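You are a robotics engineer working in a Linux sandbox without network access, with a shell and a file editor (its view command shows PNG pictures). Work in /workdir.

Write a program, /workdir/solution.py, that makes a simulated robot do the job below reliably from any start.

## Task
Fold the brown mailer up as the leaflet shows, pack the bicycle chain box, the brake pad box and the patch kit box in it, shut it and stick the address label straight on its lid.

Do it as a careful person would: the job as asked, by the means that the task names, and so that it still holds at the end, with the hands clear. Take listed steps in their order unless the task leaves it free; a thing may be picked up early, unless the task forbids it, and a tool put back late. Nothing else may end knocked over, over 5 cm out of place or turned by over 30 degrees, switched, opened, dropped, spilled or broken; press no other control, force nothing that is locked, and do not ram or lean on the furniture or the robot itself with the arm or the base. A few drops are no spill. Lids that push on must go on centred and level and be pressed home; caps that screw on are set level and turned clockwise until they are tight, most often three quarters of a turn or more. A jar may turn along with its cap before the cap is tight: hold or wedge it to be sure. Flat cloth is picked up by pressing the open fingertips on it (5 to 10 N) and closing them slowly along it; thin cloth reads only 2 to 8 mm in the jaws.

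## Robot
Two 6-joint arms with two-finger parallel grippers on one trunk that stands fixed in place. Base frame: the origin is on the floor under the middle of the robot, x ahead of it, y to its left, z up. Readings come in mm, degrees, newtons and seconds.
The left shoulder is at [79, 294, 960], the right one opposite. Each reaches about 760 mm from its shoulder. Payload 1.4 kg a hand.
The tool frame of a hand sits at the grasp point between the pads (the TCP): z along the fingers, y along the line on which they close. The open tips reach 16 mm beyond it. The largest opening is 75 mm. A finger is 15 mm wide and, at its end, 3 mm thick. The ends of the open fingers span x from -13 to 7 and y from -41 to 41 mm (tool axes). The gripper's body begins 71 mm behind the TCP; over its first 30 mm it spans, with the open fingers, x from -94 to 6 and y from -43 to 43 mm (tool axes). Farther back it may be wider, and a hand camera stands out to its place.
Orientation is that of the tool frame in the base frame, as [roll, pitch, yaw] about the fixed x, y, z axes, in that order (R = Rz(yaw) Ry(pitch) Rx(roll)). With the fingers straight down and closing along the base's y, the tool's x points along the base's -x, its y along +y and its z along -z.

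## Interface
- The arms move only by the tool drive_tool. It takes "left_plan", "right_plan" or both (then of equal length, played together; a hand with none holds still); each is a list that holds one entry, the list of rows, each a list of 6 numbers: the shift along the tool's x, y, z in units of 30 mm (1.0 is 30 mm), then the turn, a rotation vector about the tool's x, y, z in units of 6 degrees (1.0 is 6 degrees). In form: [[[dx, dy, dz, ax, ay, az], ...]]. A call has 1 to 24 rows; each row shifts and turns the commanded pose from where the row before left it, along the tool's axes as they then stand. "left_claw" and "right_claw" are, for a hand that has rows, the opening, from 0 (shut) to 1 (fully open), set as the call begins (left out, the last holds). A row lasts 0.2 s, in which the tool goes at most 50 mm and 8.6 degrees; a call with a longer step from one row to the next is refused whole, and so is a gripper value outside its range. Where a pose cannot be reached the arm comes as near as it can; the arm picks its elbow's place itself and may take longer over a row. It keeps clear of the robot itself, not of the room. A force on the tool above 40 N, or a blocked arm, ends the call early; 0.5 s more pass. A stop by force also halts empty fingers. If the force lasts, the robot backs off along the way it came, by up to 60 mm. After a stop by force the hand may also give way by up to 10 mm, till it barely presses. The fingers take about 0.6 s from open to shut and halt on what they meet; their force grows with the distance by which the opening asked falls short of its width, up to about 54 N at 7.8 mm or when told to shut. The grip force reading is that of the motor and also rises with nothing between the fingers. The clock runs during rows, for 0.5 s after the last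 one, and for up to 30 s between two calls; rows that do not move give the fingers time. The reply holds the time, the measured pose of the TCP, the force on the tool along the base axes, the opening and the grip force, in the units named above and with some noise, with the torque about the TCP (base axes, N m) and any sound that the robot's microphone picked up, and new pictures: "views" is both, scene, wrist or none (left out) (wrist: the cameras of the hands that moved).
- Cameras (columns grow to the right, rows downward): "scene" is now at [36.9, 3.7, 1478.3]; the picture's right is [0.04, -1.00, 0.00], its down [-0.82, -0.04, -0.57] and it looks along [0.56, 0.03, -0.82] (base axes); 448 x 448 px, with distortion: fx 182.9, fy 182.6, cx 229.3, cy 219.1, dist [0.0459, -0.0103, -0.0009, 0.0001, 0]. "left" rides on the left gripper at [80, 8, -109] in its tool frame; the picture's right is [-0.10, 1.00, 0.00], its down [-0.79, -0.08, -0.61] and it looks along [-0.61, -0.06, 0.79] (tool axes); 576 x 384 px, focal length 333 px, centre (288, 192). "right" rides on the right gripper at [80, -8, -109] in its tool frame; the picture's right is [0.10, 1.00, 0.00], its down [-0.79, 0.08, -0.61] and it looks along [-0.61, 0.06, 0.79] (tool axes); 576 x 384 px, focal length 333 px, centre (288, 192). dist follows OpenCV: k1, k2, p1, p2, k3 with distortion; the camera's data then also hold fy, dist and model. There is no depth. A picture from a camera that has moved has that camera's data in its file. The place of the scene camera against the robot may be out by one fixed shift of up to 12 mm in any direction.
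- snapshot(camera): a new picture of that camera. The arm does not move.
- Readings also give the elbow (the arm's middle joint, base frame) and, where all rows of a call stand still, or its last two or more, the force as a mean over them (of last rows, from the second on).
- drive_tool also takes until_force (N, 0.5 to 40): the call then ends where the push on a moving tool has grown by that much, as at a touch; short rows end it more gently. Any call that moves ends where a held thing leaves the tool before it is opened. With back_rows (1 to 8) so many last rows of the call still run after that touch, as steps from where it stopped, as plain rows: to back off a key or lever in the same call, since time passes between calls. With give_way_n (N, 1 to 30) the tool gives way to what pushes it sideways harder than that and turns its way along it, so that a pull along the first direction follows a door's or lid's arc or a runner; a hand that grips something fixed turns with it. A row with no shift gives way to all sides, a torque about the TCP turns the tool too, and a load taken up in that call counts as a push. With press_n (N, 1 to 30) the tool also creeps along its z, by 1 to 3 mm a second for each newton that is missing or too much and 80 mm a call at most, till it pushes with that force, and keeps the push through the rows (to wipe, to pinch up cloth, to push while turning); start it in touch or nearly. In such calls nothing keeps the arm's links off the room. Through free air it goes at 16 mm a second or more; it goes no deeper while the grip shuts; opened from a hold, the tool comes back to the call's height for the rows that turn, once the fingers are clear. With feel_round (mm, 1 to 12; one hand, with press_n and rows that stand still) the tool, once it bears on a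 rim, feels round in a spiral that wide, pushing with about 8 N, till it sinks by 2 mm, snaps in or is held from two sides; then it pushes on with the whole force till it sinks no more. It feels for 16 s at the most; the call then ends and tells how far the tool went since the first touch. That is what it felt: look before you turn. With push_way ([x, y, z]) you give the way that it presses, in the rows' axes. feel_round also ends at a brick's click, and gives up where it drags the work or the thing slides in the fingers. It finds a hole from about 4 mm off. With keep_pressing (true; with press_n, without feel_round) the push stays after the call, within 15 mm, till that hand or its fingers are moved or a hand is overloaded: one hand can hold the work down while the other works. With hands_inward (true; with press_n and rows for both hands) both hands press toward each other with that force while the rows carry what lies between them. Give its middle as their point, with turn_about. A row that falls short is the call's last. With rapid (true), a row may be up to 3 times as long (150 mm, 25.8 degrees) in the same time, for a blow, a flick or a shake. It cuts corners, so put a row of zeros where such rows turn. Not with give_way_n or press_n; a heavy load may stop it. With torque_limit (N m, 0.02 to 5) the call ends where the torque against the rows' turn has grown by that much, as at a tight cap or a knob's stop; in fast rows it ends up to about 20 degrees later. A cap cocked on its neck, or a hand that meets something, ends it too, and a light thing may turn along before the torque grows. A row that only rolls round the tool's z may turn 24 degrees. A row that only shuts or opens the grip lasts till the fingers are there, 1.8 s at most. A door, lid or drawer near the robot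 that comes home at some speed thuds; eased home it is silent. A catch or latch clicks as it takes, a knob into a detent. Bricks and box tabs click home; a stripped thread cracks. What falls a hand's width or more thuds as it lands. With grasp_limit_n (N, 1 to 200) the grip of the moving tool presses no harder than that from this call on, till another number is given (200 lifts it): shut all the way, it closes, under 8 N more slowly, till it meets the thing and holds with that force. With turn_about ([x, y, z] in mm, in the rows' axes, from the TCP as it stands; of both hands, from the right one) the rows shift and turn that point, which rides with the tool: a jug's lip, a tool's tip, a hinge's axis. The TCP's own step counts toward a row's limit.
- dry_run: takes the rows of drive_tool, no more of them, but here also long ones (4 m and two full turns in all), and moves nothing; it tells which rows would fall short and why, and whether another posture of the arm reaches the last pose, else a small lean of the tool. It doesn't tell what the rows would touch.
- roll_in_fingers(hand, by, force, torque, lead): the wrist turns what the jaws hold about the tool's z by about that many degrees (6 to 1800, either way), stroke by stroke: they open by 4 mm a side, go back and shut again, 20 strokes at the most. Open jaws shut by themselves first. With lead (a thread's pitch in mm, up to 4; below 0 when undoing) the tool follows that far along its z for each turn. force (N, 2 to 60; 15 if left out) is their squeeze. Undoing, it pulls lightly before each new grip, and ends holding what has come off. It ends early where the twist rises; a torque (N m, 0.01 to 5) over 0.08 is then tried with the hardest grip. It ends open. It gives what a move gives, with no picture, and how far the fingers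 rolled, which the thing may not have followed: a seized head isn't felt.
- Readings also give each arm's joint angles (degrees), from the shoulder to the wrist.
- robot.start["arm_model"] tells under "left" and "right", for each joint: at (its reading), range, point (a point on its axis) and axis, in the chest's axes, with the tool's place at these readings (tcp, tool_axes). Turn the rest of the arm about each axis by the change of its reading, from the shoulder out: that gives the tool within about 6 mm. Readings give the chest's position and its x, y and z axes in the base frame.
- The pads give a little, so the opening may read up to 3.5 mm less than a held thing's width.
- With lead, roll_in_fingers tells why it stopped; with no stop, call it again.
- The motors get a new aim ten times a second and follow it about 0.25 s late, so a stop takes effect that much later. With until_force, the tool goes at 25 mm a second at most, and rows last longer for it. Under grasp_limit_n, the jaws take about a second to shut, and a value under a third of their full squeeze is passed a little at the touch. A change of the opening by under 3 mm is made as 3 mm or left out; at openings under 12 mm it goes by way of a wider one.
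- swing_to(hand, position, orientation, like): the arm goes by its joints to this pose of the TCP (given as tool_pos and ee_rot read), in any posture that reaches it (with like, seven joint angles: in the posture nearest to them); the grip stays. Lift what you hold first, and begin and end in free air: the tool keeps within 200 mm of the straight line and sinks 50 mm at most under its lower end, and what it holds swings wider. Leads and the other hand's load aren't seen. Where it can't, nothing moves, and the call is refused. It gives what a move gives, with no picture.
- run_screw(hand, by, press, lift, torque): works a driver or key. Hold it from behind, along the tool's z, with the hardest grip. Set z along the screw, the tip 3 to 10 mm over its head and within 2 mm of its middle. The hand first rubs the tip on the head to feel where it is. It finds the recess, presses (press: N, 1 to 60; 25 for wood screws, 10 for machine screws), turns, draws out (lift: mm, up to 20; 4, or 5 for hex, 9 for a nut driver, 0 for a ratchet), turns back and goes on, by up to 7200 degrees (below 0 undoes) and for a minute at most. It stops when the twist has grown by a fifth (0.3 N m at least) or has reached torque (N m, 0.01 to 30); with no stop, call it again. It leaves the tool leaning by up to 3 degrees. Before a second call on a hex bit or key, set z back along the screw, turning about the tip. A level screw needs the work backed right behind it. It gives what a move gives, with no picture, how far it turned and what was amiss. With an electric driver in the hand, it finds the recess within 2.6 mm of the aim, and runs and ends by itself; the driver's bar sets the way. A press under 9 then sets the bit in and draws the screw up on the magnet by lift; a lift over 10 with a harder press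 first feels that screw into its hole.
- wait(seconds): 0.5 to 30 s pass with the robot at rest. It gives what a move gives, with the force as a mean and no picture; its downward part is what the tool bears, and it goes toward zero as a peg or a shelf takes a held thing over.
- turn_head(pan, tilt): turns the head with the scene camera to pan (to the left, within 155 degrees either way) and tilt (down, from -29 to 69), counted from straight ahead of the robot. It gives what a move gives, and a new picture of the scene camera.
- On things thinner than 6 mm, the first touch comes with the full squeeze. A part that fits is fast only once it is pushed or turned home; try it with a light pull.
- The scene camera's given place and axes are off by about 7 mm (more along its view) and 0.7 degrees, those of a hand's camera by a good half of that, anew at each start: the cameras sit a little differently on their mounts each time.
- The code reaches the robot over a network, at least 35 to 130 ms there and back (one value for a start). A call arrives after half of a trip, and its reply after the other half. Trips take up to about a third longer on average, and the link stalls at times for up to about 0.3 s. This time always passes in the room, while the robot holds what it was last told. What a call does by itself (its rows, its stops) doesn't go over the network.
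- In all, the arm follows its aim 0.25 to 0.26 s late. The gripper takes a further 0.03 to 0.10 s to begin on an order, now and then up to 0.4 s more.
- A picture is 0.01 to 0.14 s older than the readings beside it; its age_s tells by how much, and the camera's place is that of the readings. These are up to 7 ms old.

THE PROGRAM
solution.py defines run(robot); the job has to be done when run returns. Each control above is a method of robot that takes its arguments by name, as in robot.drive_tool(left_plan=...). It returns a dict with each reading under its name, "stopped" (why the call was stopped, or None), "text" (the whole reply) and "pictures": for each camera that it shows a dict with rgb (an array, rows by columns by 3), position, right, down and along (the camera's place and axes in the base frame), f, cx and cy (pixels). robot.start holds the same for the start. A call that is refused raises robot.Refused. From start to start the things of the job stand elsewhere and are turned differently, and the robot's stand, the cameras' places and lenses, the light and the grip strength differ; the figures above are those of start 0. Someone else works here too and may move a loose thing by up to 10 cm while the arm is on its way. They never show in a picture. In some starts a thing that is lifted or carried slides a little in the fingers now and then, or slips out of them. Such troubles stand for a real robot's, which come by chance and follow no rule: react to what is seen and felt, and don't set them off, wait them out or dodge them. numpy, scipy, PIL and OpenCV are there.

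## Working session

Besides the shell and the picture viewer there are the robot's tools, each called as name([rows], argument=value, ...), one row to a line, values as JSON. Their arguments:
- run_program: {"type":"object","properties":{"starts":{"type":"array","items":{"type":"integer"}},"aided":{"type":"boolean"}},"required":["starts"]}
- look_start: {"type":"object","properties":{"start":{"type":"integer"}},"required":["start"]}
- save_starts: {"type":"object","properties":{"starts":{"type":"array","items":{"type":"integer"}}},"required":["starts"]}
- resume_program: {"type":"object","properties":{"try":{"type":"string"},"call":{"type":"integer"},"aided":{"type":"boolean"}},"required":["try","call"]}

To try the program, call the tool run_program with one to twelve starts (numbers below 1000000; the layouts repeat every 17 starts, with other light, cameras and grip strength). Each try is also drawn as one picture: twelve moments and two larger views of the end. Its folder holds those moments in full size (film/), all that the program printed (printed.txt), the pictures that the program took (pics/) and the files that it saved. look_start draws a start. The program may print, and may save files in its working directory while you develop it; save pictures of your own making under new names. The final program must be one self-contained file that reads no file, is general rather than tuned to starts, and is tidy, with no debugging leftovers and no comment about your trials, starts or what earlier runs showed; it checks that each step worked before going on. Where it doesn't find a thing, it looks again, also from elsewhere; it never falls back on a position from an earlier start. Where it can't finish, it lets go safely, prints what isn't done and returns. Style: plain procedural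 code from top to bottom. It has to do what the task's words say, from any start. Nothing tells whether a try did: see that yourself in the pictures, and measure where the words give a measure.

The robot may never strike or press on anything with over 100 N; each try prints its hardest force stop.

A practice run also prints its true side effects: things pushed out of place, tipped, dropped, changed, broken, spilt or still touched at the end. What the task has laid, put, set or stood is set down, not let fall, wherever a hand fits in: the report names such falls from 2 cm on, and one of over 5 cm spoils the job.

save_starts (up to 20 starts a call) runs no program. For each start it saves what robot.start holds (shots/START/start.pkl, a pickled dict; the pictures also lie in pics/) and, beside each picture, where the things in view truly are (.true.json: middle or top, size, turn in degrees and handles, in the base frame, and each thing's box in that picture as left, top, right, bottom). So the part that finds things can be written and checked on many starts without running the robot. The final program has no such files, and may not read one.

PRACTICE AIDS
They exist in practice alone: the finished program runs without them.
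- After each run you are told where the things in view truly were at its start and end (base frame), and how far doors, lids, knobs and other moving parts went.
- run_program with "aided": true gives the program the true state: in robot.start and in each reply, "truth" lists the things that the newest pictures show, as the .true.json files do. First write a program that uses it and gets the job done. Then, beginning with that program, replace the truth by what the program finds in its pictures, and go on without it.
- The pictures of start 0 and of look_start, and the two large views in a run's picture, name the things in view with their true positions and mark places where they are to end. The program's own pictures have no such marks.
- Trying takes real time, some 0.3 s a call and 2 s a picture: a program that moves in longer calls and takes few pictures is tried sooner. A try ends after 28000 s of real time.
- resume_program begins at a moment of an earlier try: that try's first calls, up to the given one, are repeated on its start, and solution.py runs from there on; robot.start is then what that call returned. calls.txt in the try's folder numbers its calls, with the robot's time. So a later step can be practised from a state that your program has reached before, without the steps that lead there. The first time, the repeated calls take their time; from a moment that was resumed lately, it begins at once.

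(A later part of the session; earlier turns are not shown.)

```bash
cd /workdir && cat final/g_boxes.py final/h_lid.py dev/hooks.py dev/dry.py dev/off.py mk.sh last.sh
```

```text
#: The three boxes. Each has a place in the mailer, the hand's lean there, and the leans along the box with which it may be taken for that
STOWAGE = {'bicycle chain box': ((0, 12, 18), (90, 12, 15), (12, 6, 18)), 'brake pad box': ((-27, 4, 32), (0, 0, 40), (40, 44)), 'patch kit box': ((27, 4, 32), (0, 0, 40), (40, 44))}
ANY_LEAN = (0, 10, 20, 30, 40)
def footprint(name, place): return block(place, BOXES[name][1])[1]+rectangle(BOXES[name][1], 5)[0]@rot_z(place[2]).T
def grasp_for(hand, name, place, leans, blocks):
    """The roomiest pose with the jaws across a box, and its lean; None if there is none."""
    width = BOXES[name][1][1]+24; best = (3, None)
    for lean in leans:
        for yaw in (place[2], place[2]+180):
            pose = with_tip(np.array([place[0], place[1], TABLE+9]), rot_z(yaw)@rot_y(-lean)@DOWN); room = min(reach(hand, pose), reach(hand, moved(pose, 50*Z)), 10)
            if room > best[0]: room = min(room, distance_to(blocks, *beads(hand, pose, width))-2)-lean/100
            if room > best[0]: best = (room, (pose, lean))
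    return best[1]
def surroundings(name): return fixed_blocks()+box_blocks(name)+mailer_blocks()
def holds(hand, name): return abs(width_of(hand)-BOXES[name][1][1]+1.5) < 4
def pick(hand, name, pose):
    length, width, height = BOXES[name][1]
    travel(hand, moved(pose, 45*Z), width+24); go(hand, moved(pose, 25*Z)); settle(hand, moved(pose, 25*Z))
    go(hand, moved(pose, sag(hand)), step=10, rest=1); grip(hand, 0, 6, grasp_limit_n=14); LOG('picked', name, width_of(hand), pose_of(hand)[0]-pose[0])
    require(holds(hand, name), 'the '+name+' is not between the fingers')
    outline = footprint(name, S['things'].pop(name)); S['load'][hand] = (np.vstack([outline-Z*height/2, outline+Z*height/2])-pose[0])@pose[1]; S['carried'][hand] = name
    go(hand, moved(pose, 35*Z), step=12)
def open_hand(hand, claw):
    relax(hand); grip(hand, claw, 3); S['load'][hand] = np.zeros((0, 3)); S['carried'].pop(hand, None)
def set_down(hand, name, place, pose):
    travel(hand, moved(pose, 35*Z)); require(holds(hand, name), 'the '+name+' slipped out')
    go(hand, moved(pose, 18*Z)); settle(hand, moved(pose, 18*Z)); go(hand, moved(pose, sag(hand)*[1, 1, .5]-2*Z), step=8, rest=1)
    open_hand(hand, BOXES[name][1][1]+24); keep_thing(name, place); go(hand, moved(pose, 50*Z))
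def pull(hand, name):
    """Draws a box that is too far to grasp toward the shoulder with a fingertip on its top."""
    place = S['things'][name]; toward = unit([80-place[0], 300*SIDE[hand]-place[1], 0]); top = np.array([*place[:2], TABLE+BOXES[name][1][2]])
    options = [with_tip(top, rot_z(atan(-toward[1], -toward[0]))@rot_y(-lean)@DOWN, TIP_EDGE) for lean in (28, 36, 44, 52)]; pose = max(options, key=lambda pose: min(6, reach(hand, moved(pose, 30*Z))))
    room = fixed_blocks()[4:]+box_blocks(name)+mailer_blocks(); ways = [length*rot_z(aside)@toward for length in (90, 60, 35) for aside in (0, 25, -25, 50, -50)]
    shift = max(ways, key=lambda shift: min(12, distance_to(room, footprint(name, place+shift)-Z*8))); end = moved(pose, shift)
    travel(hand, moved(pose, 30*Z), 0); go(hand, moved(pose, 12*Z)); settle(hand, moved(pose, 12*Z))
    go(hand, pose, pushing(hand, pose, -6*Z), *[pushing(hand, moved(pose, shift*share), 3.5*unit(shift)-6*Z) for share in (.1, 1)], pushing(hand, end, -6*Z), end, moved(end, 50*Z), step=8)
    keep_thing(name, place+shift)
def free_place(hand, name, lean, keep_out):
    """A free place to set a box down with this lean: if possible one from which it can be taken for packing."""
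    front, right, left = S['table']; blocks = surroundings(name); others = keep_out+blocks[1:]; now = S['things'][name]
    places = [np.array([x, y*SIDE[hand], yaw]) for x in np.arange(front+50, 680, 20) for y in np.arange(100, 520, 20) for yaw in (0, 30, -30, 60, -60, 90) if right+55 < y*SIDE[hand] < left-55]
    places.sort(key=lambda place: norm((place-now)[:2])+.5*abs(place[2])); free = [place for place in places if distance_to(others, footprint(name, place)-8*Z) > 22 and footprint(name, place)[:, 0].min() > front+8]
    for leans in (STOWAGE[name][2], (lean,)):
        for place in free:
            grasp = grasp_for(hand, name, place, (lean,), blocks)
            if grasp and grasp_for(hand, name, place, leans, fixed_blocks()+box_blocks(name)+S['open mailer']): return place, grasp[0]
    return None
def shift_box(hand, name, keep_out):
    """Moves a box to a better place, or at least nearer."""
    for leans in (ANY_LEAN[:2], ANY_LEAN[2:3], ANY_LEAN[3:]):
        grasp = grasp_for(hand, name, S['things'][name], leans, surroundings(name)); goal = grasp and free_place(hand, name, grasp[1], keep_out)
        if goal:
            LOG('shift', name, S['things'][name], grasp[1], goal[0]); pick(hand, name, grasp[0]); set_down(hand, name, *goal)
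            return
    LOG('pull', name, S['things'][name]); pull(hand, name)
def work_area():
    """Blocks over the parts of the table that the mailer and the fingers pass over from now on."""
    stages = S['stages']; flat = max(S['angles']['front'], S['angles']['back']) < 25; blocks = [block(stages['work'], (620, 130, 40), offset=-32)]
    places = [S['place'], stages['flat'], stages['stood'], stages['over'], stages['work']] if flat else [S['place'], stages['work']]
    for a, b in zip(places, places[1:]):
        change = np.array([*(b-a)[:2], wrap(b[2]-a[2])])
        for share in np.linspace(0, 1, 2+int(abs(change[2])/15)):
            blocks += [block(a+change*share, (410, 100, 40)), block(a+change*share, (260, 210, 40))]+[block(a+change*share, (230, 150, 40), offset=172)]*(flat and b is stages['flat'])
    return blocks
def in_the_way(): return [name for name in BOXES if name in S['things'] and distance_to(work_area(), footprint(name, S['things'][name])) < 5]
def clear_away(name):
    hand = nearer_hand(S['things'][name]); look_at(hand, name)
    if name in in_the_way(): shift_box(hand, name, work_area())
    park(hand)
def stowed(hand, name):
    """Looks into the mailer: does the box lie at its place there?"""
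    point = np.array(STOWAGE[name][0]); base = TABLE+CARD+20*(point[2] > 25); middle = spot('right', point)
    travel(hand, viewpoint(hand, middle, 10, 0, 0, 300), 0)
    place, share = spot_box(view_of(shoot(hand)), *BOXES[name], base, table_grid(base+15, middle)); LOG('stowed', name, place, share); park(hand)
    if share < .3: return False
    corners = (footprint(name, place)-spot('right', 0*Z))@axes_for('right'); LOG('extent', corners.min(0)[:2], corners.max(0)[:2])
    return bool((abs(corners[:, :2]) < [82, 54]).all())
def stow(hand, name):
    point, lean, _ = STOWAGE[name]; R = leaning(hand, *lean); back = 10 if point[2] < 25 else 6
    def above(forward, z): return put(hand, (-SIDE[hand]*point[0], point[1]+forward, z), R)
    travel(hand, above(-45, 105)); go(hand, above(-back, 82)); settle(hand, above(-back, 82)); offset = sag(hand)
    require(holds(hand, name), 'the '+name+' slipped out'); sight(hand)
    go(hand, moved(above(-back/2, (point[2]+82)/2), offset*[1, 1, .5]), moved(above(0, point[2]), offset*[1, 1, .3]), step=8, rest=1); LOG('@down', hand)
    open_hand(hand, BOXES[name][1][1]+7); go(hand, backed(aim_of(hand), 25), above(-back-10, 100), step=12)
def pack(name):
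    if name not in S['things']: find_things([name])
    hand = nearer_hand(S['things'][name]); place = look_at(hand, name); grasp = grasp_for(hand, name, place, STOWAGE[name][2], surroundings(name))
    if grasp is None:
        shift_box(hand, name, []); park(hand)
        return
    pick(hand, name, grasp[0]); stow(hand, name)
    if stowed(hand, name): S['packed'].append(name)
    look()
#: The lid: its wings, its tuck flap, and shutting it. Leans are counted from upright toward the front
WING_LEANS = [(0, 0, 55, 9), (60, 0, 55, 7), (100, -20, 52, 15), (135, -32, 45, 32), (165, -40, 32, 48)]
SHUTTING = ((38, 64, 9, 38), (43, 80, 13, 37), (48, 95, 18, 36), (53, 107, 24, 34), (57, 114, 28, 33), (62, 113, 30, 31), (67, 108, 30, 27))
def leant(a): return np.array([0, -sin(a), cos(a)])
def lid_lean(): return S['angles']['back']+S['angles']['lid']-90
def lid_crease(): return CREASES['back']+54.8*rising('back', S['angles']['back'])
def hold_wall(hand):
    """Pinches a side wall and bears down on it."""
    def at(z): return put(hand, (85, 4-z/2, z), side_hand(hand, 0, 42))
    travel(hand, at(85), 34); sight(hand); go(hand, at(70)); settle(hand, at(70)); go(hand, at(38), step=10, rest=1); grip(hand, 0, 5, grasp_limit_n=30)
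    require(3 < width_of(hand) < 14, 'the side wall is not between the fingers')
    go(hand, pushing(hand, pose_of(hand), -14*Z), step=8, rest=1); LOG('@wall', hand)
def leave_wall(hand):
    relax(hand); grip(hand, 30, 3); withdraw(hand, 60); park(hand)
def fold_wing(hand):
    def behind(a):
        lean = lid_lean(); inward = leant(lean+90); outside = sin(a)*X-cos(a)*inward; R = lean_from(WING_LEANS, hand, a)
        return put(hand, lid_crease()+77*X+43.7*leant(lean)+36*(cos(a)*X+sin(a)*inward)+(4*cos(a)-.8)*inward+1.5*outside, R, nose(hand, R, -outside))
    hold_wall(OTHER[hand]); first = min(S['angles'][hand+' wing']-30, 30)
    travel(hand, backed(behind(first), 50), 0); sight(hand); go(hand, behind(first), step=12); settle(hand, behind(first))
    for a in np.arange(160, first+20, -15)[::-1]:
        track(hand, behind(a), step=6, limit=10); arrive(hand, behind(a), 4, 2, limit=10)
    arrive(hand, behind(160), 2); LOG('@wing', hand); pause(2)
    ease(hand, *[behind(a) for a in (135, 110, 85)], step=10); go(hand, behind(65), backed(behind(65), 55))
    expect({hand+' wing': 92}); park(hand); leave_wall(OTHER[hand]); look()
def bend_tuck():
    """Pinches the tuck flap near its crease and bends it forward."""
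    hand = 'right'; most = 86; rest = S['angles']['tuck']
    def pinching(a):
        along = leant(lid_lean()+a)
        return put(hand, lid_crease()+28*X+95*leant(lid_lean())+9*along, facing(hand, -along-X, X))
    hold_wall('left'); travel(hand, backed(pinching(rest), 70), 50); sight(hand); settle(hand, backed(pinching(rest), 70))
    go(hand, pinching(rest), step=12); settle(hand, pinching(rest)); grip(hand, 0, 5, grasp_limit_n=25)
    track(hand, *[pinching(a) for a in np.linspace(rest, most, 8)[1:]], twist=6, limit=6); arrive(hand, pinching(most), 2, 2, limit=6); LOG('@tuck', hand); pause(2)
    ease(hand, pinching(most-15), pinching(.56*most), twist=6, rest=1); relax(hand); grip(hand, 30, 3); withdraw(hand, 65)
    expect({'tuck': 48}); park(hand); leave_wall('left'); look()
def hold_top(hand):
    """Presses on the top of a side wall, clear of the closing lid."""
    R = side_hand(hand, 24, 20); tip = finger(hand, R, 2.6, X)+6*X
    def above(z): return put(hand, (85, -8, z), R, tip)
    travel(hand, above(80), 0); sight(hand); go(hand, above(64), rest=1); settle(hand, above(63))
    go(hand, pushing(hand, moved(above(58), sag(hand)*[1, 1, 0]), -3*Z, tip), step=3, rest=2)
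    go(hand, pushing(hand, pose_of(hand), -18*Z, tip), step=6, rest=2); S['held'][hand] = moved(above(60), way(hand, 2*X)); LOG('@on top', hand, tip)
def behind_lid(hand, lean, below, slant, width):
    """The rear fingertip on the lid, this far below the tuck's crease. Returns the pose and the opening."""
    R = facing(hand, -cos(38)*leant(slant)-sin(38)*X, X); point = lid_crease()+12*X+(95-below)*leant(lean)+3.2*leant(lean-90)
    return put(hand, point, R, finger(hand, R, width, leant(slant-90))+5*X), width
def astride(hand, lean, tuck, below, along):
    """The same with the front fingertip on the tuck flap, which it bends to the angle tuck."""
    span = along*leant(lean+tuck)+3.2*leant(lean+tuck-90)+below*leant(lean)-3.2*leant(lean-90)
    return behind_lid(hand, lean, below, atan(-span[2], -span[1]), norm(span)-3.4)
def shut_lid():
    """Lowers the lid with one finger while the other steers the tuck flap in behind the front wall."""
    hand = 'right'; first = lid_lean()-8; hold_top('left'); pose, width = behind_lid(hand, first, 12, -10, 75)
    travel(hand, moved(pose, way(hand, (35, 0, 42))), 75); sight(hand); pose, width = behind_lid(hand, first, 12, -10, 75); go(hand, pose, step=12); settle(hand, pose)
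    stages = [behind_lid(hand, lean, 11-lean/10, -12-lean/5, 75) for lean in (2, 12, 22, 32) if lean > first]+[behind_lid(hand, 34, 8, -18, 46)]
    stages += [astride(hand, *stage) for stage in SHUTTING]+[behind_lid(hand, lean, below, 16, 71) for lean, below in ((72, 28), (80, 24), (88, 22))]
    for goal, opening in stages:
        count = int(abs(opening-width)/9)+1
        for share in np.arange(1, count+1)/count: track(hand, between(pose, goal, share), claw=width+(opening-width)*share, step=7, limit=9)
        arrive(hand, goal, 2.5, 2, limit=9); pose, width = goal, opening; LOG('@shut', hand)
    go(hand, pushing(hand, behind_lid(hand, 90, 22, 16, 71)[0], -7*Z), step=5, rest=4); go(hand, pose, moved(pose, 10*Z), step=4, rest=2); go(hand, moved(pose, 70*Z), step=8)
    expect({'lid': 90, 'tuck': 90}); park(hand); release('left'); park('left'); look()
import pickle, traceback, time, sys
np.set_printoptions(precision=1, suppress=True, linewidth=250)
D = dict(out=None, known={}, truth={}, calls=0, states={}, shots=[], base=0)
KEY = {'front': 'fw', 'back': 'bw', 'lid': 'l', 'tuck': 'tf'}
for _h in HANDS: KEY.update({_h+' '+n: _h[0]+k for n, k in (('front ear', 'fe'), ('back ear', 'be'), ('wing', 'lw'), ('outer', 'ow'), ('top', 'wt'), ('inner', 'iw'))})
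def fmt(v):
    if isinstance(v, (float, np.floating)): return '%.2f' % v if abs(v) < 1 else '%.1f' % v
    if isinstance(v, list): return '['+' '.join(map(fmt, v))+']'
    return ' '.join(str(v).split())
def true_place(name='brown mailer'):
    t = D['truth'].get(name); return None if t is None else np.array([*t['centre'][:2], t['yaw']])
def true_angles(): return ' '.join('%s=%d' % (k, round(D['known'][k])) for k in KEY.values() if abs(D['known'].get(k, 0)) > 3)
def LOG(tag, *a):
    extra = ''
    if tag in ('look', 'sight', 'found') and D['known']:
        off = {k: S['angles'][n]-D['known'][k] for n, k in KEY.items() if k in D['fresh']}; e = S['place']-true_place(); e[2] = wrap(e[2])
        extra = 'at %s err %s %s' % (S['place'].round(), e, ' '.join('%s%+d' % (k, v) for k, v in off.items() if abs(v) > 4))+(' | '+true_angles() if tag == 'look' else '')
        if S['angles']['floor'] > 1: extra += ' tilt %.0f' % S['angles']['floor']
    elif tag == 'look' : extra = 'at %s ' % S['place'].round()+' '.join('%s=%d' % (k, S['angles'][n]) for n, k in KEY.items() if abs(S['angles'][n]) > 3)
    if tag == 'look at' and D['known'] and a[1] is not None:
        t = true_place('address label' if a[0] == 'label' else a[0])
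        if t is not None: e = a[1]-t; e[2] = wrap(e[2], 180); extra = 'err %s' % e
    if tag.startswith('@'):
        hand = a[0]; a = (hand[0], got(hand, *[x for x in a[1:2] if isinstance(x, np.ndarray)]).round(), (-np.array(S['read'][hand+'_wrist_force'])@axes_for(hand)).round(), 'w%.0f' % width_of(hand))+tuple(x for x in a[1:] if not isinstance(x, np.ndarray))
        if D['known'] and not tag.startswith('@@'):
            old = dict(D['known']); S['robot'].snapshot(camera=hand); t = D['truth']['brown mailer']
            extra = ' '.join('%s=%d' % (k, round(v)) for k, v in D['known'].items() if abs(v-old.get(k, 0)) > 1.5)+' B%s t%d' % ((true_place()-S['place']+D.get('gauge', 0)).round().astype(int), t['tilt'])
    if tag == 'look' and D['known']: D['gauge'] = S['place']-true_place()
    print(D['base']+D['calls'], tag, *map(fmt, a), extra, file=D['out'], flush=True)
class Recorder:
    def __init__(s, robot): s.r = robot; s.start = robot.start; s.Refused = robot.Refused
    def __getattr__(s, n):
        def g(**k):
            D['states'][D['base']+D['calls']] = keep = pickle.dumps({k: v for k, v in S.items() if k != 'robot'})
            r = getattr(s.r, n)(**k); D['calls'] += 1; T = r.get('truth')
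            if n == 'snapshot':
                if T:
                    now = {''.join(w[0] for w in t['name'].split()[2:]): t['now'] for t in T if 'now' in t and t['name'].startswith('brown')}
                    D['fresh'] = set(now) | (D['fresh'] if D.get('last', -9) > D['calls']-6 else set()); D['last'] = D['calls']; D['known'].update(now); D['truth'].update({t['name']: t for t in T})
                pic = dict(r['pictures'][k['camera']]); pic['rgb'] = cv2.imencode('.webp', pic['rgb'], [cv2.IMWRITE_WEBP_QUALITY, 101])[1]
                D['shots'].append(dict(call=D['base']+D['calls'], camera=k['camera'], pic=pic, known=dict(D['known']), truth=T, by=[f.name for f in traceback.extract_stack()[-5:-1]]))
            else:
                for l in r['text'].split('\n'):
                    if any(w in l for w in ('short', 'click', 'thud', 'topped', 'sound')): print(D['base']+D['calls'], '!!', l[-90:], file=D['out'], flush=True)
            return r
        return g
def again(robot, run, call):
    S.update(pickle.loads(pickle.load(open('/workdir/runs/%s/states.pkl' % run, 'rb'))[call])); S['robot'] = robot; D['base'] = call
    if 'time' in robot.start: S['read'] = robot.start
job = globals().get('run')
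def run(robot):
    D['out'] = open('out.txt', 'w'); t0 = time.time(); c0 = time.process_time()
    try: globals().get('main', job)(Recorder(robot))
    except Exception: print('CRASH', [(f.name, f.lineno) for f in traceback.extract_tb(sys.exc_info()[2])[-5:]], repr(sys.exc_info()[1])[:200], file=D['out'])
    finally:
        D['states'][D['base']+D['calls']] = pickle.dumps({k: v for k, v in S.items() if k != 'robot'})
        print('END calls', D['calls'], 'sim', S['read']['time'], 'real %d cpu %d' % (time.time()-t0, time.process_time()-c0), file=D['out'], flush=True)
        pickle.dump(D['states'], open('states.pkl', 'wb')); pickle.dump(D['shots'], open('shots.pkl', 'wb'))
"""kinematic dry run over the layouts: python3 dev/dry.py 0,1,2 [first step] [last step]"""
exec(open('/workdir/dev/off.py').read()); import json
class Refused(Exception): pass
FOOT=[]
class Fake:
    Refused=Refused
    def __init__(s,st): s.start=st; s.seen={}; s.p={h:(np.array(st[h+'_tool_pos']),Rotation.from_euler('xyz',st[h+'_ee_rot'],degrees=True).as_matrix()) for h in HANDS}; s.w={h:75 for h in HANDS}; s.t=0; s.n=0
    def warn(s,kind,v,txt=''):
        names=[f.name for f in traceback.extract_stack()[3:] if f.name not in('go','drive','drive_tool','warn','check','<listcomp>','<lambda>','track','work','arrive','ease','settle','grip','relax')]
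        k=(kind,'>'.join(names[-2:]))
        if k not in s.seen or v<s.seen[k][0]: s.seen[k]=(v,txt)
    def check(s,h):
        q=inverse(h,s.p[h]); m=np.minimum(q-JOINT_LOW,JOINT_HIGH-q)
        if m.min()<2: s.warn('limit '+h[0],m.min(),'j%d'%(m.argmin()+1))
        if q[2]<19: s.warn('straight '+h[0],q[2]-14)
        B={k:beads(k,s.p[k],s.w[k]) for k in HANDS}; g=gap_between(B['left'],B['right'])
        if g<8: s.warn('gap',g)
        pts,rad=B[h]; fb=fixed_blocks(); nf=2*len(FINGER); fn=[f.name for f in traceback.extract_stack()]
        for nm,bl,i0,lim in (('table',fb[:1],nf,3),('room',fb[1:4],0,5),('feeder',fb[4:],nf if 'take_label' in fn else 0,12),('box',box_blocks(),nf if 'shift_box' in fn or 'pick' in fn else 0,3)):
            i1=len(pts)-len(S['load'][h]) if nm=='table' else len(pts)
            if bl and (d:=distance_to(bl,pts[i0:i1],rad[i0:i1]))<lim: s.warn(nm+' '+h[0],d)
        if 'travel' in fn and S['place'] is not None and (d:=distance_to(mailer_blocks(),pts,rad))<4: s.warn('mailer '+h[0],d)
        if 'label' in S['things'] and S['place'] is not None and 'slide' not in fn and (d:=distance_to(fb[4:],carried(panel_poses(S['place'],S['angles']),EDGE_PANEL,EDGE_POINT)))<8: s.warn('card-feeder',d)
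        if not {'shift_box','pack','take_label'}&set(fn): FOOT.append((pts-rad[:,None]*Z)[pts[:,2]-rad<TABLE+28])
    def reply(s):
        r=dict(time=s.t,stopped=None,text='')
        for h in HANDS:
            w=s.w[h]; fn=[f.name for f in traceback.extract_stack()]
            if w==0 and 'hold_wall' in fn: w=8
            if w==0 and ('pick' in fn and h==s.last or h in S['carried']): w=BOXES[S['carried'].get(h,D.get('name'))][1][1]-1
            r.update({h+'_tool_pos':s.p[h][0].tolist(),h+'_ee_rot':Rotation.from_matrix(s.p[h][1]).as_euler('xyz',degrees=True).tolist(),h+'_width':w,h+'_wrist_force':[0,0,0],h+'_joint angles':np.insert(inverse(h,s.p[h]),2,0).tolist()})
        s.n+=1; return r
    def drive_tool(s,**k):
        n=max(len(k[h+'_plan'][0]) for h in HANDS if h+'_plan' in k); s.t+=.2*n+.6
        for i in range(n):
            for h in HANDS:
                if h+'_plan' in k:
                    if h+'_claw' in k: s.w[h]=k[h+'_claw']*75
                    r=np.array(k[h+'_plan'][0][i]); p,R=s.p[h]; s.last=h
                    if norm(r[:3])*30>50 or norm(r[3:])*6>8.6: s.warn('row',0,str(r))
                    s.p[h]=(p+R@r[:3]*30,R@turn(r[3:]*6))
                    if (i%2==0 or i==n-1) and norm(r)>1e-6: s.check(h)
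        return s.reply()
    def wait(s,seconds): s.t+=seconds; return s.reply()
def truths(s):
    T={}
    for f in glob.glob(f'/workdir/shots/{s}/pics/*.true.json'):
        J=json.load(open(f)); J=J if isinstance(J,list) else J.get('things',J); T.update({t['name']:np.array([*t['centre'][:2],t['yaw']]) for t in J if 'centre' in t and 'yaw' in t})
    if s==2: T['brake pad box']=np.array([560,260,30.])
    return T
EDGES=[350,250,350,350,300,300,350,250,300,300,300,300,300,300,250,300,300]; RIGHTS=[-500,-510,-500,-350,-500,-360,-425,-510,-408,-350,-480,-420,-400,-350,-510,-545,-412]
def look(expected=None,hands=HANDS):
    expect(expected or {})
    for hand in hands: travel(hand,look_pose(hand,0),0); park(hand)
def look_pose(hand,a): return viewpoint(hand, spot(hand, (0, 15, 40)), 50, 12, 0, 340)
def sight(hand): pass
def look_at(hand,name): D['name']=name; return S['things'][name]
def stowed(hand,name): return True
def LOG(tag,*a):
    if tag in('shift','pull','TROUBLE','pitch'): D['ev'].append(tag+' '+' '.join(fmt(x.round() if isinstance(x,np.ndarray) else x)[:40].replace('bicycle ','').replace(' box','') for x in a))
def dry(s,first=None,last=None,stages=None):
    st=pickle.load(open(f'/workdir/shots/{s}/start.pkl','rb')); F=Fake(st); begin(F); T=truths(s); S['place']=T['brown mailer']; S['place'][2]=wrap(S['place'][2]+90)-90; D['ev']=[]; D['tries']=4
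    S['table']=np.array([EDGES[s],RIGHTS[s],RIGHTS[s]+950.])
    for n in BOXES: keep_thing(n,T[n])
    keep_thing('label',T['address label']); choose_stages(); S['stages'].update(stages or {})
    try:
        park(*HANDS)
        if first: first(); F.seen={}
        work(last)
    except Exception as e: D['ev'].append('CRASH %s %r'%([(f.name,f.lineno) for f in traceback.extract_tb(sys.exc_info()[2])[-4:]],e))
    return F
def report(s,F):
    print('==',s,'calls',F.n,'t',round(F.t),{k:v.round().astype(int).tolist() for k,v in S['stages'].items()} if D.get('showstages') else '',' | '.join(D['ev'])); print('   ','; '.join('%s %s %d%s'%(*k,v[0],' '+v[1] if v[1] else '') for k,v in F.seen.items()),flush=True)
if __name__=='__main__' and len(sys.argv)>1:
    for s in map(int,sys.argv[1].split(',')): report(s,dry(s,last=sys.argv[2] if len(sys.argv)>2 else None))
import glob,sys
for f in sorted(glob.glob('/workdir/final/[a-z]_*.py'))+['/workdir/dev/hooks.py']: exec(compile(open(f).read(),f,'exec'))
D['out']=sys.stdout
def load(run):
    d=glob.glob('/workdir/runs/%s'%run)[0]; D['St']=pickle.load(open(d+'/states.pkl','rb')); D['Sh']=pickle.load(open(d+'/shots.pkl','rb')); return D['Sh']
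def state(call): S.update(pickle.loads(D['St'][call]))
def shot(s,keep=False):
    st=pickle.loads(D['St'][s['call']-1])
    if not keep: S.update(st)
    old=S['read']; S['read']=st['read']; r=dict(s['pic'],rgb=cv2.imdecode(s['pic']['rgb'],1),camera=s['camera'],arms={h:(read_pose(h),width_of(h)) for h in HANDS}); S['read']=old; return r
def draw(view,place=None,ang=None,mask=True):
    im=view['rgb'][...,::-1].copy()
    if mask: im[view['free']==0]=im[view['free']==0]//4*3+np.uint8([50,0,0])
    if place is not None:
        _,_,px,n,ends=visible_edges(view,panel_poses(place,ang))
        for p,e in zip(px,ends): cv2.circle(im,tuple(np.rint(p*16).astype(int)),14,(0,255,0) if e else (0,0,255),-1,cv2.LINE_AA,4)
    return im[::-1,::-1] if 'dist' not in view else cv2.resize(im[110:302,80:368],None,fx=2,fy=2)
def sheet(ims,cols=3,scale=.7):
    ims=list(ims); ims+=[0*ims[0]]*(-len(ims)%cols); cv2.imwrite('/workdir/tmp/a.png',cv2.resize(np.vstack([np.hstack(ims[i:i+cols]) for i in range(0,len(ims),cols)]),None,fx=scale,fy=scale,interpolation=cv2.INTER_AREA))
cd /workdir; cat final/[a-z]_*.py "$@" dev/hooks.py > solution.py; python3 -m py_compile solution.py
d=$(ls -d /workdir/runs/*/ | tail -1); cat ${d}out.txt | tail -${N:-60} | if [ -n "$Q" ]; then sed -E 's/(bw|fw|low|row|lwt|rwt|liw|riw|lfe|rfe|lbe|rbe)=(8[7-9]|9[0-3]) //g'; else cat; fi; [ -n "$1" ] && python3 /workdir/dev/sheet.py $d "$@"
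```

```bash
cd /workdir && cat dev/skills.py; sed -n 1,110p dev/steps.py
```

```text
U_, Y_, Z_ = np.eye(3)
def st(h, n, t=TIP(), pic=True):
    if pic: photo(h)
    P(n, got(h, t), force(h), angles(S['truth']) if pic else '')
def press(h, pt, R, f, tip=TIP(), up=45):
    go({h: [put(h, np.add(pt, [0, 0, up]), R, tip)]})
    hp = put(h, pt, R, tip)
    go({h: [put(h, np.add(pt, [0, 0, 8]), R, tip), hp, pushing(h, hp, [0, 0, -f], tip)]}, step=8, rest=1); S['held', h] = (pt, R, tip)
def lift(h, up=50):
    pt, R, tip = S['held', h]; go({h: [put(h, pt, R, tip), put(h, np.add(pt, [0, 0, up]), R, tip)]}, step=12)
def drag(h, goal, f=8.):
    start = S['box'].copy(); pt = (0, 0, 3)
    ori = lambda: hand(h, -Z_, (.5, -1, 0))
    swing(h, *put(h, (0, 0, 50), ori())); grip({h: 75}); press(h, pt, ori(), f)
    n = int(max(np.linalg.norm(goal[:2]-start[:2])/15, abs(goal[2]-start[2])/4))+1; lead = np.zeros(3)
    for s in list(np.linspace(0, 1, n+1)[1:])+[1, 1]:
        S['box'] = start+(goal-start)*s; p, R = put(h, pt, ori())
        go({h: [pushing(h, (p+lead, R), [0, 0, -f])]})
        e = p-pose(h)[0]; lead[:2] += .8*e[:2]
    st(h, 'dragged'); S['held', h] = (pt, ori(), TIP()); lift(h)
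def wall_hand(h, d, lam): return hand(h, -(C(lam)*d+Sn(lam)*U_), C(lam)*U_-Sn(lam)*d)
def front_dir(a): return np.array([0, -C(a), Sn(a)])
def back_dir(a): return np.array([0, C(a), Sn(a)])
FRONT = np.array([0, -49.2, 1.5]); BACK = np.array([0, 49.2, 1.5])
def catch(h, at, out, pivot, length, top, back, n=8., side=0., R=None):
    """lifts a flat edge by friction; out: away from the crease"""
    at = np.array(at, float); out = np.array(out, float)
    if R is None: R = hand(h, -out*Sn(6.5)-Z_*C(6.5), np.cross(Z_, out) if out[1] else -Y_); t = finger(h, R, 50, out)
    else: t = finger(h, R, 50, out)+[5, 0, 0]
    way = lambda a: out*C(a)+Z_*Sn(a)
    arc = lambda a, r: put(h, pivot+way(a)*r, R, t)
    push = lambda a, r, n, up: pushing(h, arc(a, r), vec(h, -n*way(a)+up*way(a+90)+side*n*np.cross(Z_, out)), t)
    def radius(): g = got(h, t)-pivot; return np.hypot(g@out, g[2])
    swing(h, *put(h, pivot+out*(length+9)+Z_*50, R, t))
    go({h: [put(h, pivot+out*(length+9)+Z_*30, R, t)]}, claw={h: 50})
    go({h: [put(h, pivot+out*(length+9)+Z_*6, R, t), push(0, length+9, 0, -2)]}, step=8, rest=1)
    go({h: [push(0, length+2, 1, -2), push(0, length+2, .6*n, -2)]}, step=6, rest=1)
    go({h: [push(0, radius(), n, -2)]}, step=6, rest=1)
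    for a in np.arange(top % 8, top+1, 8.): go({h: [push(a, radius(), n, 1.5 if a > 8 else .7)]}, step=5)
    st(h, 'top', t); S['robot'].wait(seconds=2)
    r = radius()
    go({h: [push(top+(back-top)*s, r, n*(1-s), 1.5*(1-s)) for s in (.25, .5, .75, 1)]+[arc(back, r+22)]}, step=6); st(h, 'out', t)
WALLS = {'fw': (FRONT, front_dir), 'bw': (BACK, back_dir)}
def wall_angle(h, key):
    n = MIR(h)@BR().T@pose(h)[1][:, 1]; return math.degrees(math.atan2(n[1]*(1 if key == 'fw' else -1), n[2])) % 180
def on_wall(h, key, u, r, lam, a):
    piv, way = WALLS[key]; e = np.interp(a, [120, 160], [0, -25]); out = C(e)*U_+Sn(e)*way(a+90); d = way(a)
    return put(h, piv+85*U_+(u-85)*out+r*d, hand(h, -(C(lam)*d+Sn(lam)*out), C(lam)*out-Sn(lam)*d))
def turn_wall(h, key, u, r, lam, a0, a1, goal=None, f=4., then=None):
    at_ = lambda a, f: pushing(h, on_wall(h, key, u, r, lam, a), [0, 0, -f])
    start = S['box'].copy(); goal = start if goal is None else np.array(goal, float); path = []
    for s in np.linspace(0, 1, 11): S['box'] = start+(goal-start)*min(1, 1.6*s); path.append(at_(a0+(a1-a0)*s, f*s*s))
    go({h: path}, turn=5, rest=1); a = a1
    for _ in range(3):
        e = a1-wall_angle(h, key)
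        if abs(e) < 1.5: break
        a += e; go({h: [at_(a, f)]}, rest=1)
    st(h, 'top cmd %.0f hand %.1f' % (a, wall_angle(h, key))); S['robot'].wait(seconds=3); rest = .585*a1
    if a1 > 100: full('top')
    then = goal if then is None else np.array(then, float); path = []
    for s in np.linspace(0, 1, 8): S['box'] = goal+(then-goal)*np.clip(2*s-1, 0, 1); path.append(at_(a+(rest+2-a)*min(1, 1.3*s), 0))
    go({h: path}, rest=1); relax(h); st(h, 'back hand %.1f' % wall_angle(h, key))
    grip({h: 30}, 3); p, R = aim(h); go({h: [(p-70*R[:, 2], R)]}); st(h, 'free')
EDGE = np.array([5, 0, 16.])
def park(h): swing(h, *PARK[h])
def look(h): retruth(h)
def shove(h, poses, tip=TIP(), tol=1.2, tries=5, goal=None, **kw):
    """pushes through the poses and goes on until the last one is reached"""
    if poses: track(h, poses, **kw)
    else: poses = [goal]
    for _ in range(tries):
        p, R = pose(h)
        if np.linalg.norm(p+R@tip-poses[-1][0]-poses[-1][1]@tip) < tol: break
        track(h, poses[-1:], rest=1, **kw)
def ease(h, poses, **kw):
    """goes back through the poses while the lead fades"""
    d = lag(h); n = len(poses); go({h: [led(h, pR, d*(1-(i+1)/n)) for i, pR in enumerate(poses)]}, **kw)
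def upright(h, p):
    r = np.r_[p[:2]-[60, 300*SIDE[h]], 0]; lean = np.clip((np.linalg.norm(r)-430)/4.5, 0, 35)
    return ex(np.radians(lean)*unit(np.cross(r, Z_)))@DOWN
def slide(goal, pts, f=8., lean=None):
    start = S['box'].copy(); goal = np.array(goal, float)
    def spot(h, s): Rm, tm = box_frame(start+(goal-start)*s*1.15); return Rm@[*pts[h], 0]+tm
    S['box'] = (start+goal)/2; R = {h: leaning(h, *lean) if lean else upright(h, spot(h, .5)) for h in HANDS}; at_ = lambda h, p: (p-R[h]@TIP(), R[h])
    for h in HANDS: swing(h, *at_(h, spot(h, 0)+75*Z_))
    grip({h: 0 for h in HANDS})
    go({h: [at_(h, spot(h, 0)+8*Z_), at_(h, spot(h, 0)), pushing(h, at_(h, spot(h, 0)), -f*Z_)] for h in HANDS}, step=10, rest=1)
    way = {h: spot(h, 1)-spot(h, 0) for h in HANDS}; n = int(max(np.linalg.norm(w) for w in way.values())/10)+2
    def drag_(h, s, k): v = spot(h, s+.02)-spot(h, s-.02); return pushing(h, at_(h, spot(h, s)), k*.55*f*unit(v+1e-6)*min(1, np.linalg.norm(way[h])/10)-f*Z_)
    go({h: [drag_(h, s, 1) for s in np.linspace(0, 1, n)]+[drag_(h, 1, 1), drag_(h, 1, 0), at_(h, spot(h, 1)), at_(h, spot(h, 1)+75*Z_)] for h in HANDS}, step=10)
    S['box'] = goal
def tip_up():
    R = hand('left', (-Sn(52)*C(15), -Sn(52)*Sn(15), -C(52)), U_)
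    swing('left', *put('left', (28, 96, 60), R, EDGE)); grip({'left': 0}); press('left', (28, 96, 3), R, 22, EDGE)
    catch('right', (62, -104), -Y_, np.array([62, 49.2, 0]), 153, 46, 24, 7.5, -.2)
def stand(b):
    h = 'right'; u, r, lam = 55, 28, 35
    def carry(a, d=None):
        d = front_dir(np.interp(a, [20, 55, 90, 112], [45, 66, 92, 112]) if d is None else d)
        return put(h, BACK+u*U_+98.4*front_dir(a)+r*d, wall_hand(h, d, lam))
    R = wall_hand(h, front_dir(48), lam); p = put(h, BACK+u*U_+(98.4+r)*front_dir(b), R)[0]
    go({h: [(p-70*R[:, 2], R)]}, claw={h: 40}); go({h: [(p-30*R[:, 2], R), (p, R)]}, step=12); settle({h: (p, R)}); grip({h: 0}, 5)
    track(h, [carry(a) for a in (22, 34, 46, 58, 70, 80, 90, 98, 105, 105)]); st(h, 'up'); S['robot'].wait(seconds=3)
    ease(h, [carry(a) for a in (95, 80, 66)], step=12); st(h, 'back')
    pt, R, tip = S['held', 'left']; lift('left', 20); go({'left': [put('left', (110, 96, 80), R, tip)]}); park('left')
    go({h: [carry(a, 70) for a in (50, 35, 20, 10, 5)]}, step=12); S['box'] = np.array([385, 35, -67.])
    go({h: [carry(5, 70), carry(0, 70)]}, step=8, turn=3, rest=1); st(h, 'down')
    turn_wall(h, 'fw', u, r, lam, 70, 85); look(h); park(h)
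def back_wall(b):
    h = 'left'; a = max(b, 52); u, r, lam = 97, 42, 57
    p, R = on_wall(h, 'bw', u, r, lam, a); p = p+vec(h, 80*(back_dir(b)-back_dir(a)))*[1, 1, .3]
    swing(h, p-50*R[:, 2], R); grip({h: 40}); settle({h: (p-50*R[:, 2], R)}); st(h, 'pre'); track(h, [(p-25*R[:, 2], R), (p, R)]); st(h, 'in'); grip({h: 0}, 5); st(h, 'shut'); mark('backpinch')
    back_over(a)
def hold_flap(h, f=22):
    R = HR(h, -30, 0, 38); swing(h, *put(h, (135, 12, 90), R)); grip({h: 0}); press(h, (114, 12, 3), R, f, up=25)
def leave_flap(h):
    pt, R, tip = S['held', h]; lift(h, 15); go({h: [put(h, (150, 12, 90), R)]}); park(h)
def front_wall(b, top=151):
    h = 'right'; hold_flap('left', 29); R = wall_hand(h, front_dir(45), 25); u = -45
    at_ = lambda a, r=46: put(h, FRONT+u*U_+r*front_dir(a)-4.5*front_dir(a+90), R)
    a0 = min(b-18, 70); p = at_(a0)[0]
    swing(h, p-50*R[:, 2], R); grip({h: 0}); go({h: [(p, R)]}, step=12)
    shove(h, [at_(a) for a in np.linspace(a0, top, 9)[1:]]); st(h, 'top'); S['robot'].wait(seconds=3)
    ease(h, [at_(a) for a in np.linspace(top, 85, 6)[1:]], step=10); p = at_(70)[0]; go({h: [(p, R), (p-50*R[:, 2], R)]}); st(h, 'free')
    leave_flap('left'); look(h); park(h)
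EAR_HAND = {'bw': [(0, 0, 55, 0), (60, 0, 55, 0), (100, -20, 50, 15), (135, -32, 48, 30)],
            'fw': [(0, -45, 42, 26), (70, -30, 48, 22), (145, -30, 50, 20)]}
def nose(R, d):
    """the part of the shut fingertip that is foremost along d"""
    v = R.T@d; return np.array([7*np.tanh(3*v[0]), 3*np.tanh(3*v[1]), 16.])
def ear_lean(key, th): T = np.array(EAR_HAND[key]); return [np.interp(th, T[:, 0], T[:, i]) for i in (1, 2, 3)]
def ear_pose(h, key, a, th, s=35, r=15):
    piv, way = WALLS[key]; n = way(a+90); m = Sn(th)*U_-C(th)*n; R = leaning(h, *ear_lean(key, th))
    return put(h, piv+85*U_+r*way(a)+s*(C(th)*U_+Sn(th)*n)+1.5*m, R, nose(R, vec(h, -m)))
def ear(h, key, a, top=146):
    at_ = lambda th: ear_pose(h, key, a, th)
    p, R = at_(-36); swing(h, p-55*R[:, 2], R); grip({h: 0}); go({h: [(p, R)]}, step=12)
    go({h: [at_(th) for th in np.linspace(-12, top-15, 9)]}, step=5); shove(h, [at_(top)], tol=2); st(h, 'top'); S['robot'].wait(seconds=2)
    ease(h, [at_(th) for th in np.linspace(top, 75, 4)[1:]], step=10); p, R = at_(60); go({h: [(p, R), (p-55*R[:, 2], R)]}); st(h, 'free')
def back_over(a, top=152):
    turn_wall('left', 'bw', 97, 42, 57, a, top, (408, 70, -66), 7, (416, 92, -96)); look('left'); park('left')
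def side_hand(h, out, near=37): return hand(h, (-Sn(out)*C(near), Sn(near), -C(out)*C(near)), (-Sn(out)*Sn(near), -C(near), -C(out)*Sn(near)))
def side_catch(h, n=6., y=-18):
    R = side_hand(h, 6.5, 32); t = finger(h, R, 50, U_)+[5, 0, 0]; pivot = np.array([147, y, 0.]); way = lambda a: U_*C(a)+Z_*Sn(a)
    arc = lambda a, r: put(h, pivot+way(a)*r, R, t)
    push = lambda a, r, F: pushing(h, arc(a, r), vec(h, F), t)
    def polar(): g = got(h, t)-pivot; return math.degrees(math.atan2(g[2], g[0])), np.hypot(g[0], g[2])
    swing(h, *put(h, pivot+U_*67+Z_*45, R, t)); grip({h: 50})
    go({h: [put(h, pivot+U_*67+Z_*6, R, t), push(0, 67, -2*Z_)]}, step=8, rest=1)
    go({h: [push(0, 59, -U_-2*Z_), push(0, 59, -.6*n*U_-2*Z_)]}, step=6, rest=1)
    go({h: [push(0, polar()[1], -n*U_-2*Z_)]}, step=6, rest=1)
    for _ in range(10):
        a, r = polar(); P('   %.0f %.0f' % (a, r), force(h))
        if a > 30: break
        go({h: [push(max(a, 0)+(9 if a < 5 else 13 if a < 20 else 10), r, -n*way(a+3)+(.7+a/22)*way(a+90))]}, step=5)
    st(h, 'top', t); S['robot'].wait(seconds=1.5)
    go({h: [push(a-8, r, -.7*n*way(a-8)), push(a-16, r, -.4*n*way(a-16)), arc(a-22, r), arc(a-26, r+20), put(h, (235, y, 60), R, t)]}, step=7); st(h, 'out', t)
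def ray(a): return np.array([C(a), 0, Sn(a)])
def wedge(t1, psi, s, r=38.):
    """where the outer and the inner fingertip touch the double wall"""
    A = np.array([88.4, 0, 1.5])
    return A+r*ray(t1)+3.2*ray(t1-90), A+55.2*ray(t1)+6.7*ray(t1+psi/2)+s*ray(t1+psi)+3.2*ray(t1+psi-90)
def roll_pose(h, t1, psi, s):
    O, I = wedge(t1, psi, s); O[2] = min(O[2], I[2]); d = I-O
    out = math.degrees(math.atan2(d[2], -d[0])); w = np.linalg.norm(d)-3.4; R = side_hand(h, out, 40)
    return put(h, O+3*Y_, R, finger(h, R, w, U_)), w
def hold_floor(h, f=22):
    R = leaning(h, 90, 35, 7); swing(h, *put(h, (70, -10, 105), R)); grip({h: 0}); press(h, (21, -3, 3), R, f)
def sweep(h):
    def at_(u, z, out, w=0): R = side_hand(h, out, 30); return put(h, (u, -3, z), R, finger(h, R, w, -U_))
    arc = lambda r, a, out: at_(88.4+r*C(a), 1.5+r*Sn(a), out); tip = lambda: finger(h, pose(h)[1], S['read'][h+'_width'], -U_)
    go({h: [at_(225, 45, 50)]}, claw={h: 0}); go({h: [at_(216, 8, 50), at_(197, 8, 50)]}, step=10, rest=1)
    go({h: [arc(*x) for x in ((104, 14, 50), (98, 28, 50), (86, 44, 46), (76, 60, 38), (72, 76, 28))]}, step=7, rest=1); settle({h: arc(72, 82, 25)}); st(h, 'raised', tip())
```

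```bash
cd /workdir && time python3 dev/dry.py 12; python3 tmp/lay.py
```

```text
Trouble while raising the front and back walls: the right arm cannot reach there
Trouble while raising the front and back walls: the right arm cannot reach there
Trouble while raising the front and back walls: the right arm cannot reach there
Trouble while raising the front and back walls: the right arm cannot reach there
== 12 calls 204 t 403  pull brake pad [ 646. 288. -110.] | shift patch kit [ 405. -228. -153.] 0 [ 410. -280. 0.] | TROUBLE the right arm cannot reach there | TROUBLE the right arm cannot reach there | TROUBLE the right arm cannot reach there | TROUBLE the right arm cannot reach there | CRASH [('dry', 69), ('work', 43), ('require', 8)] RuntimeError('raising the front and back walls did not succeed')
    table l tip_up>press -40; table l let_go -37; mailer l park>travel 0
 0 | 489   -9  -64 | 526  278  155 | 481  412  -81 | 412 -264   -2 | 525 -269 -106 |              
 1 | 370   -9  -98 | 367  281 -141 | 512  241 -166 | 328 -309  170 | 419 -367  -91 |              
 2 | 465  -18  -94 | 426  272  103 |               | 453 -437    0 | 599 -314  -80 |              
 3 | 450  140 -102 | 445  431  139 | 559  384 -171 | 432 -236   15 | 669 -158  -82 |              
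 4 | 482   -6 -100 | 457  357 -156 | 651  264  140 | 435 -379   -4 | 579 -228 -112 |              
 5 | 442  130  -99 | 641  286  112 | 359  370  -67 | 485 -286  -64 | 558 -169  -76 |              
 6 | 541  146  138 | 530  422 -112 | 626  315 -103 | 444 -169 -140 | 648 -226  -87 |              
 7 | 444  -48  -53 | 360  280  -56 | 469  208  -97 | 326 -269 -115 | 441 -313  -92 |              
 8 | 466  161 -124 | 405  350  107 | 566  394  160 | 435 -244   12 | 553 -142  -93 |              
 9 | 490  159 -114 | 536  423   92 | 377  361 -174 | 438 -170 -178 | 536 -156 -124 |              
10 | 461   36 -112 | 598  227  -74 | 435  343  155 | 403 -285   75 | 525 -355  -92 |              
11 | 390   61  -80 | 605  243  168 | 434  372  129 | 333 -180   99 | 600 -177  -57 |              
12 | 404   88  -74 | 394  456  -21 | 646  288 -110 | 405 -228   27 | 615 -127 -114 |              
13 | 439  161 -124 | 384  372  -35 | 538  500   80 | 389 -115   11 | 532 -206  -56 |              
14 | 391    9  -75 | 347  275  164 | 479  351   74 | 298 -409  -71 | 509 -216  -91 |              
15 | 424   14  -76 | 395  282 -135 | 511  257 -126 | 389 -343  155 | 590 -299  -68 |              
16 | 437   65  -80 | 420  349    0 | 551  368  -85 | 367 -165  -62 | 537 -157 -111 |              
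real	0m9.446s
user	0m9.344s
sys	0m0.128s
```

```bash
cd /workdir && grep -n "def hand\b\|def hand(\|def MIR\|def HR\|def vec\|def put\|def finger\|def leaning\|def BR\|def box_frame\|def got" -A3 dev/core.py | head -70; sed -n 1,60p dev/plan.py
```

```text
76:def box_frame(b=None):
77-    b = S['box'] if b is None else b
78-    return rz(b[2]), np.array([b[0], b[1], TABLE+CARD])
79-def W(x, y, z=0.):
--
133:def BR(): return rz(S['box'][2])
134-def TIP(w=0, s=0): return np.array([0., s*(w/2+1.7), 16.])
135-def place(pt, R, tip=TIP()): return W(*pt)-R@tip, R
136-def where(h, tip=TIP()): p, R = pose(h); return M(p+R@tip)
137:def HR(h, yaw=0, pitch=0, roll=0):
138-    """yaw 0: body toward the lid, jaws across; yaw>0 body turns to the far side; pitch>0 fingers lean to the body's side; roll>0 fingers lean to the far side"""
139-    s = SIDE[h]; return BR()@rz(90-s*yaw)@ry(-pitch)@rx(-s*roll)@DOWN
140:def put(h, pt, R, tip=TIP()): return place((-SIDE[h]*pt[0], pt[1], pt[2]), R, tip)
141:def got(h, tip=TIP()): return where(h, tip)*[-SIDE[h], 1, 1]
142-def other(h): return 'right' if h == 'left' else 'left'
143-def capsules(h, p, R):
144-    q = ik(h, p, R)
--
179:def MIR(h): return np.diag([-SIDE[h], 1., 1])
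180:def hand(h, z, x):
181-    """orientation from the fingers' direction and the camera's side, in the hand's mirrored mailer frame"""
182-    z = unit(BR()@MIR(h)@np.array(z, float)); x = BR()@MIR(h)@np.array(x, float); x = unit(x-z*(x@z))
183-    return np.array([x, np.cross(z, x), z]).T
184:def vec(h, v): return BR()@MIR(h)@np.array(v, float)
185:def finger(h, R, w, side): return TIP(w, np.sign(R[:, 1]@vec(h, side)))
186-def force(h): return MIR(h)@BR().T@-np.array(S['read'][h+'_wrist_force'])
187-def C(a): return math.cos(math.radians(a))
188-def Sn(a): return math.sin(math.radians(a))
--
219:def leaning(h, yaw, out=0., near=0.):
220-    """fingers down with the hand's camera toward the robot (yaw 0) or outward (yaw 90), then the hand leans outward and toward the robot"""
221-    T = ex(np.radians([near, out, 0])); return hand(h, T@[0, 0, -1.], T@[Sn(yaw), -C(yaw), 0])
222-def full(name):
import sys
for f in ('base','vis','core','mailer'): exec(open(f'/workdir/dev/{f}.py').read())
S['box']=np.array([430.,0,-90]); S['cal']={h:np.zeros(15) for h in HANDS}; S['out']=sys.stdout
def _finger():
    out=[]
    for z in np.r_[np.arange(16,-42,-3.),-42,-52,-62]:
        x0=np.interp(-z,[-16,0,20,33,42],[-6,-19,-47,-70,-95]); t=np.interp(-z,[-16,42,62],[3,22,25])
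        for x in np.linspace(x0,7,max(3,int((7-x0)/5))): out+=[(x,0,z),(x,t,z)]
        for y in np.linspace(0,t,4)[1:-1]: out+=[(x0,y,z),(7,y,z)]
    return np.array(out)
FING=_finger()
BODY=np.array([(x,y,z) for x in np.linspace(-95,8,11) for y in np.linspace(-43,43,9) for z in (-62,-76,-90) if z==-62 or abs(y)==43 or x in(-95,8)])
def hand_pts(h,p,R,w):
    """points, radii, labels in the world"""
    L=[FING*[1,s,1]+[0,s*w/2,0] for s in(-1,1)]+[BODY,np.array([(-44,0,z) for z in range(-100,-200,-15)]),np.array([(86,8*SIDE[h],-118)])]
    pts=[p+a@R.T for a in L]; rad=[0,0,0,29,17]; lab=['f-','f+','body','cyl','cam']
    q=ik(h,p,R)
    if q is not None:
        _,_,J,A=fk(h,q,True); d=unit(np.cross(J[4]-J[3],A[3])); d=d*np.sign(d@(J[3]-J[2])) if 0 else -A[4]*(1 if h=='left' else -1)*-1
        d=A[4]*np.sign(A[4]@np.cross(J[4]-J[3],A[3]))
        t=np.linspace(0,1,8)[:,None]
        pts+=[J[4]+d*np.array([[45],[60],[78]]),J[3]+(J[4]-J[3])*t[:4],J[2]+(J[3]-J[2])*t,J[1]+(J[2]-J[1])*t]; rad+=[36,38,38,45]; lab+=['m5','m4','fore','upper']
    return np.vstack(pts),np.repeat(rad,[len(a) for a in pts]).astype(float),np.repeat(lab,[len(a) for a in pts])
def poly_dist(P,poly):
    poly=np.array(poly,float); a=poly; b=np.roll(poly,-1,0); e=b-a; d=P[:,None,:2]-a
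    t=np.clip((d*e).sum(2)/((e*e).sum(1)+1e-9),0,1); dist=np.linalg.norm(d-t[...,None]*e,axis=2).min(1)
    ins=((((a[:,1]>P[:,None,1])!=(b[:,1]>P[:,None,1]))&(P[:,None,0]<a[:,0]+e[:,0]*d[...,1]/(e[:,1]+1e-12))).sum(1)%2)==1
    return np.hypot(np.where(ins,0,dist),P[:,2])
def clear(h,pR,w,ang,tip=12,show=3,skip=()):
    """smallest distances from the hand (without the last `tip` mm of the fingers) to table and panels"""
    pts,rad,lab=hand_pts(h,*pR,w); loc=(pts-pR[0])@pR[1]; m=loc[:,2]<=16-tip
    Rm,tm=box_frame(); Q=((pts-tm)@Rm+[0,0,CARD])[m]; rad,lab=rad[m],lab[m]; out=[]
    d=Q[:,2]-rad; out.append((d.min(),'table',lab[d.argmin()]))
    for n,(R,t) in frames(ang).items():
        if n in skip: continue
        d=poly_dist((Q-t)@R,PANELS[n][3])-1.5-rad; out.append((d.min(),n,lab[d.argmin()]))
    out.sort(); return out if show is None else ' '.join('%s/%s %.0f'%(b,c,a) for a,b,c in out[:show])
from scipy.spatial.distance import cdist
def gap2(A,wa,B,wb):
    a,ra,la=hand_pts('left',*A,wa); b,rb,lb=hand_pts('right',*B,wb); big=lambda l: 13*np.isin(l,['m5','m4','fore','upper']); D=cdist(a,b)-(ra+big(la))[:,None]-(rb+big(lb)); i,j=np.unravel_index(D.argmin(),D.shape)
    return round(D[i,j]),la[i]+'/'+lb[j]
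import itertools
BOXES=[np.array([425.,20,-90]),np.array([425.,70,-90])]
def reach(h,p,R):
    """joint margin, and mm left before the arm is straight"""
    q=ik(h,p,R)
    return -99 if q is None else min(margin(h,p,R),(q[2]-14)/2)
def on(panel,ang,pt,side=0):
    """mailer coordinates of a flat point of a panel; side +1 = inner (upper) face"""
    R,t=frames(ang)[panel]; return R@np.array([pt[0],pt[1],side*1.5])+t
def search(h,items,w=0,tip=None,yaws=range(-75,151,15),pitches=range(-30,61,10),rolls=range(-45,61,15),others=(),n=5,cap=12,trim=12,skip=()):
    """items: (point in mirrored coords, angles); others: functions giving (pose,width) of the other hand"""
    tip=TIP() if tip is None else tip; out=[]
    for o in itertools.product(yaws,pitches,rolls):
        m=99
        for b in BOXES:
            S['box']=b; R=HR(h,*o); m=min([m]+[reach(h,*put(h,pt,R,tip)) for pt,a in items])
        if m<4: continue
        c=99;g=99; S['box']=BOXES[0]; R=HR(h,*o)
        for pt,a in items:
```

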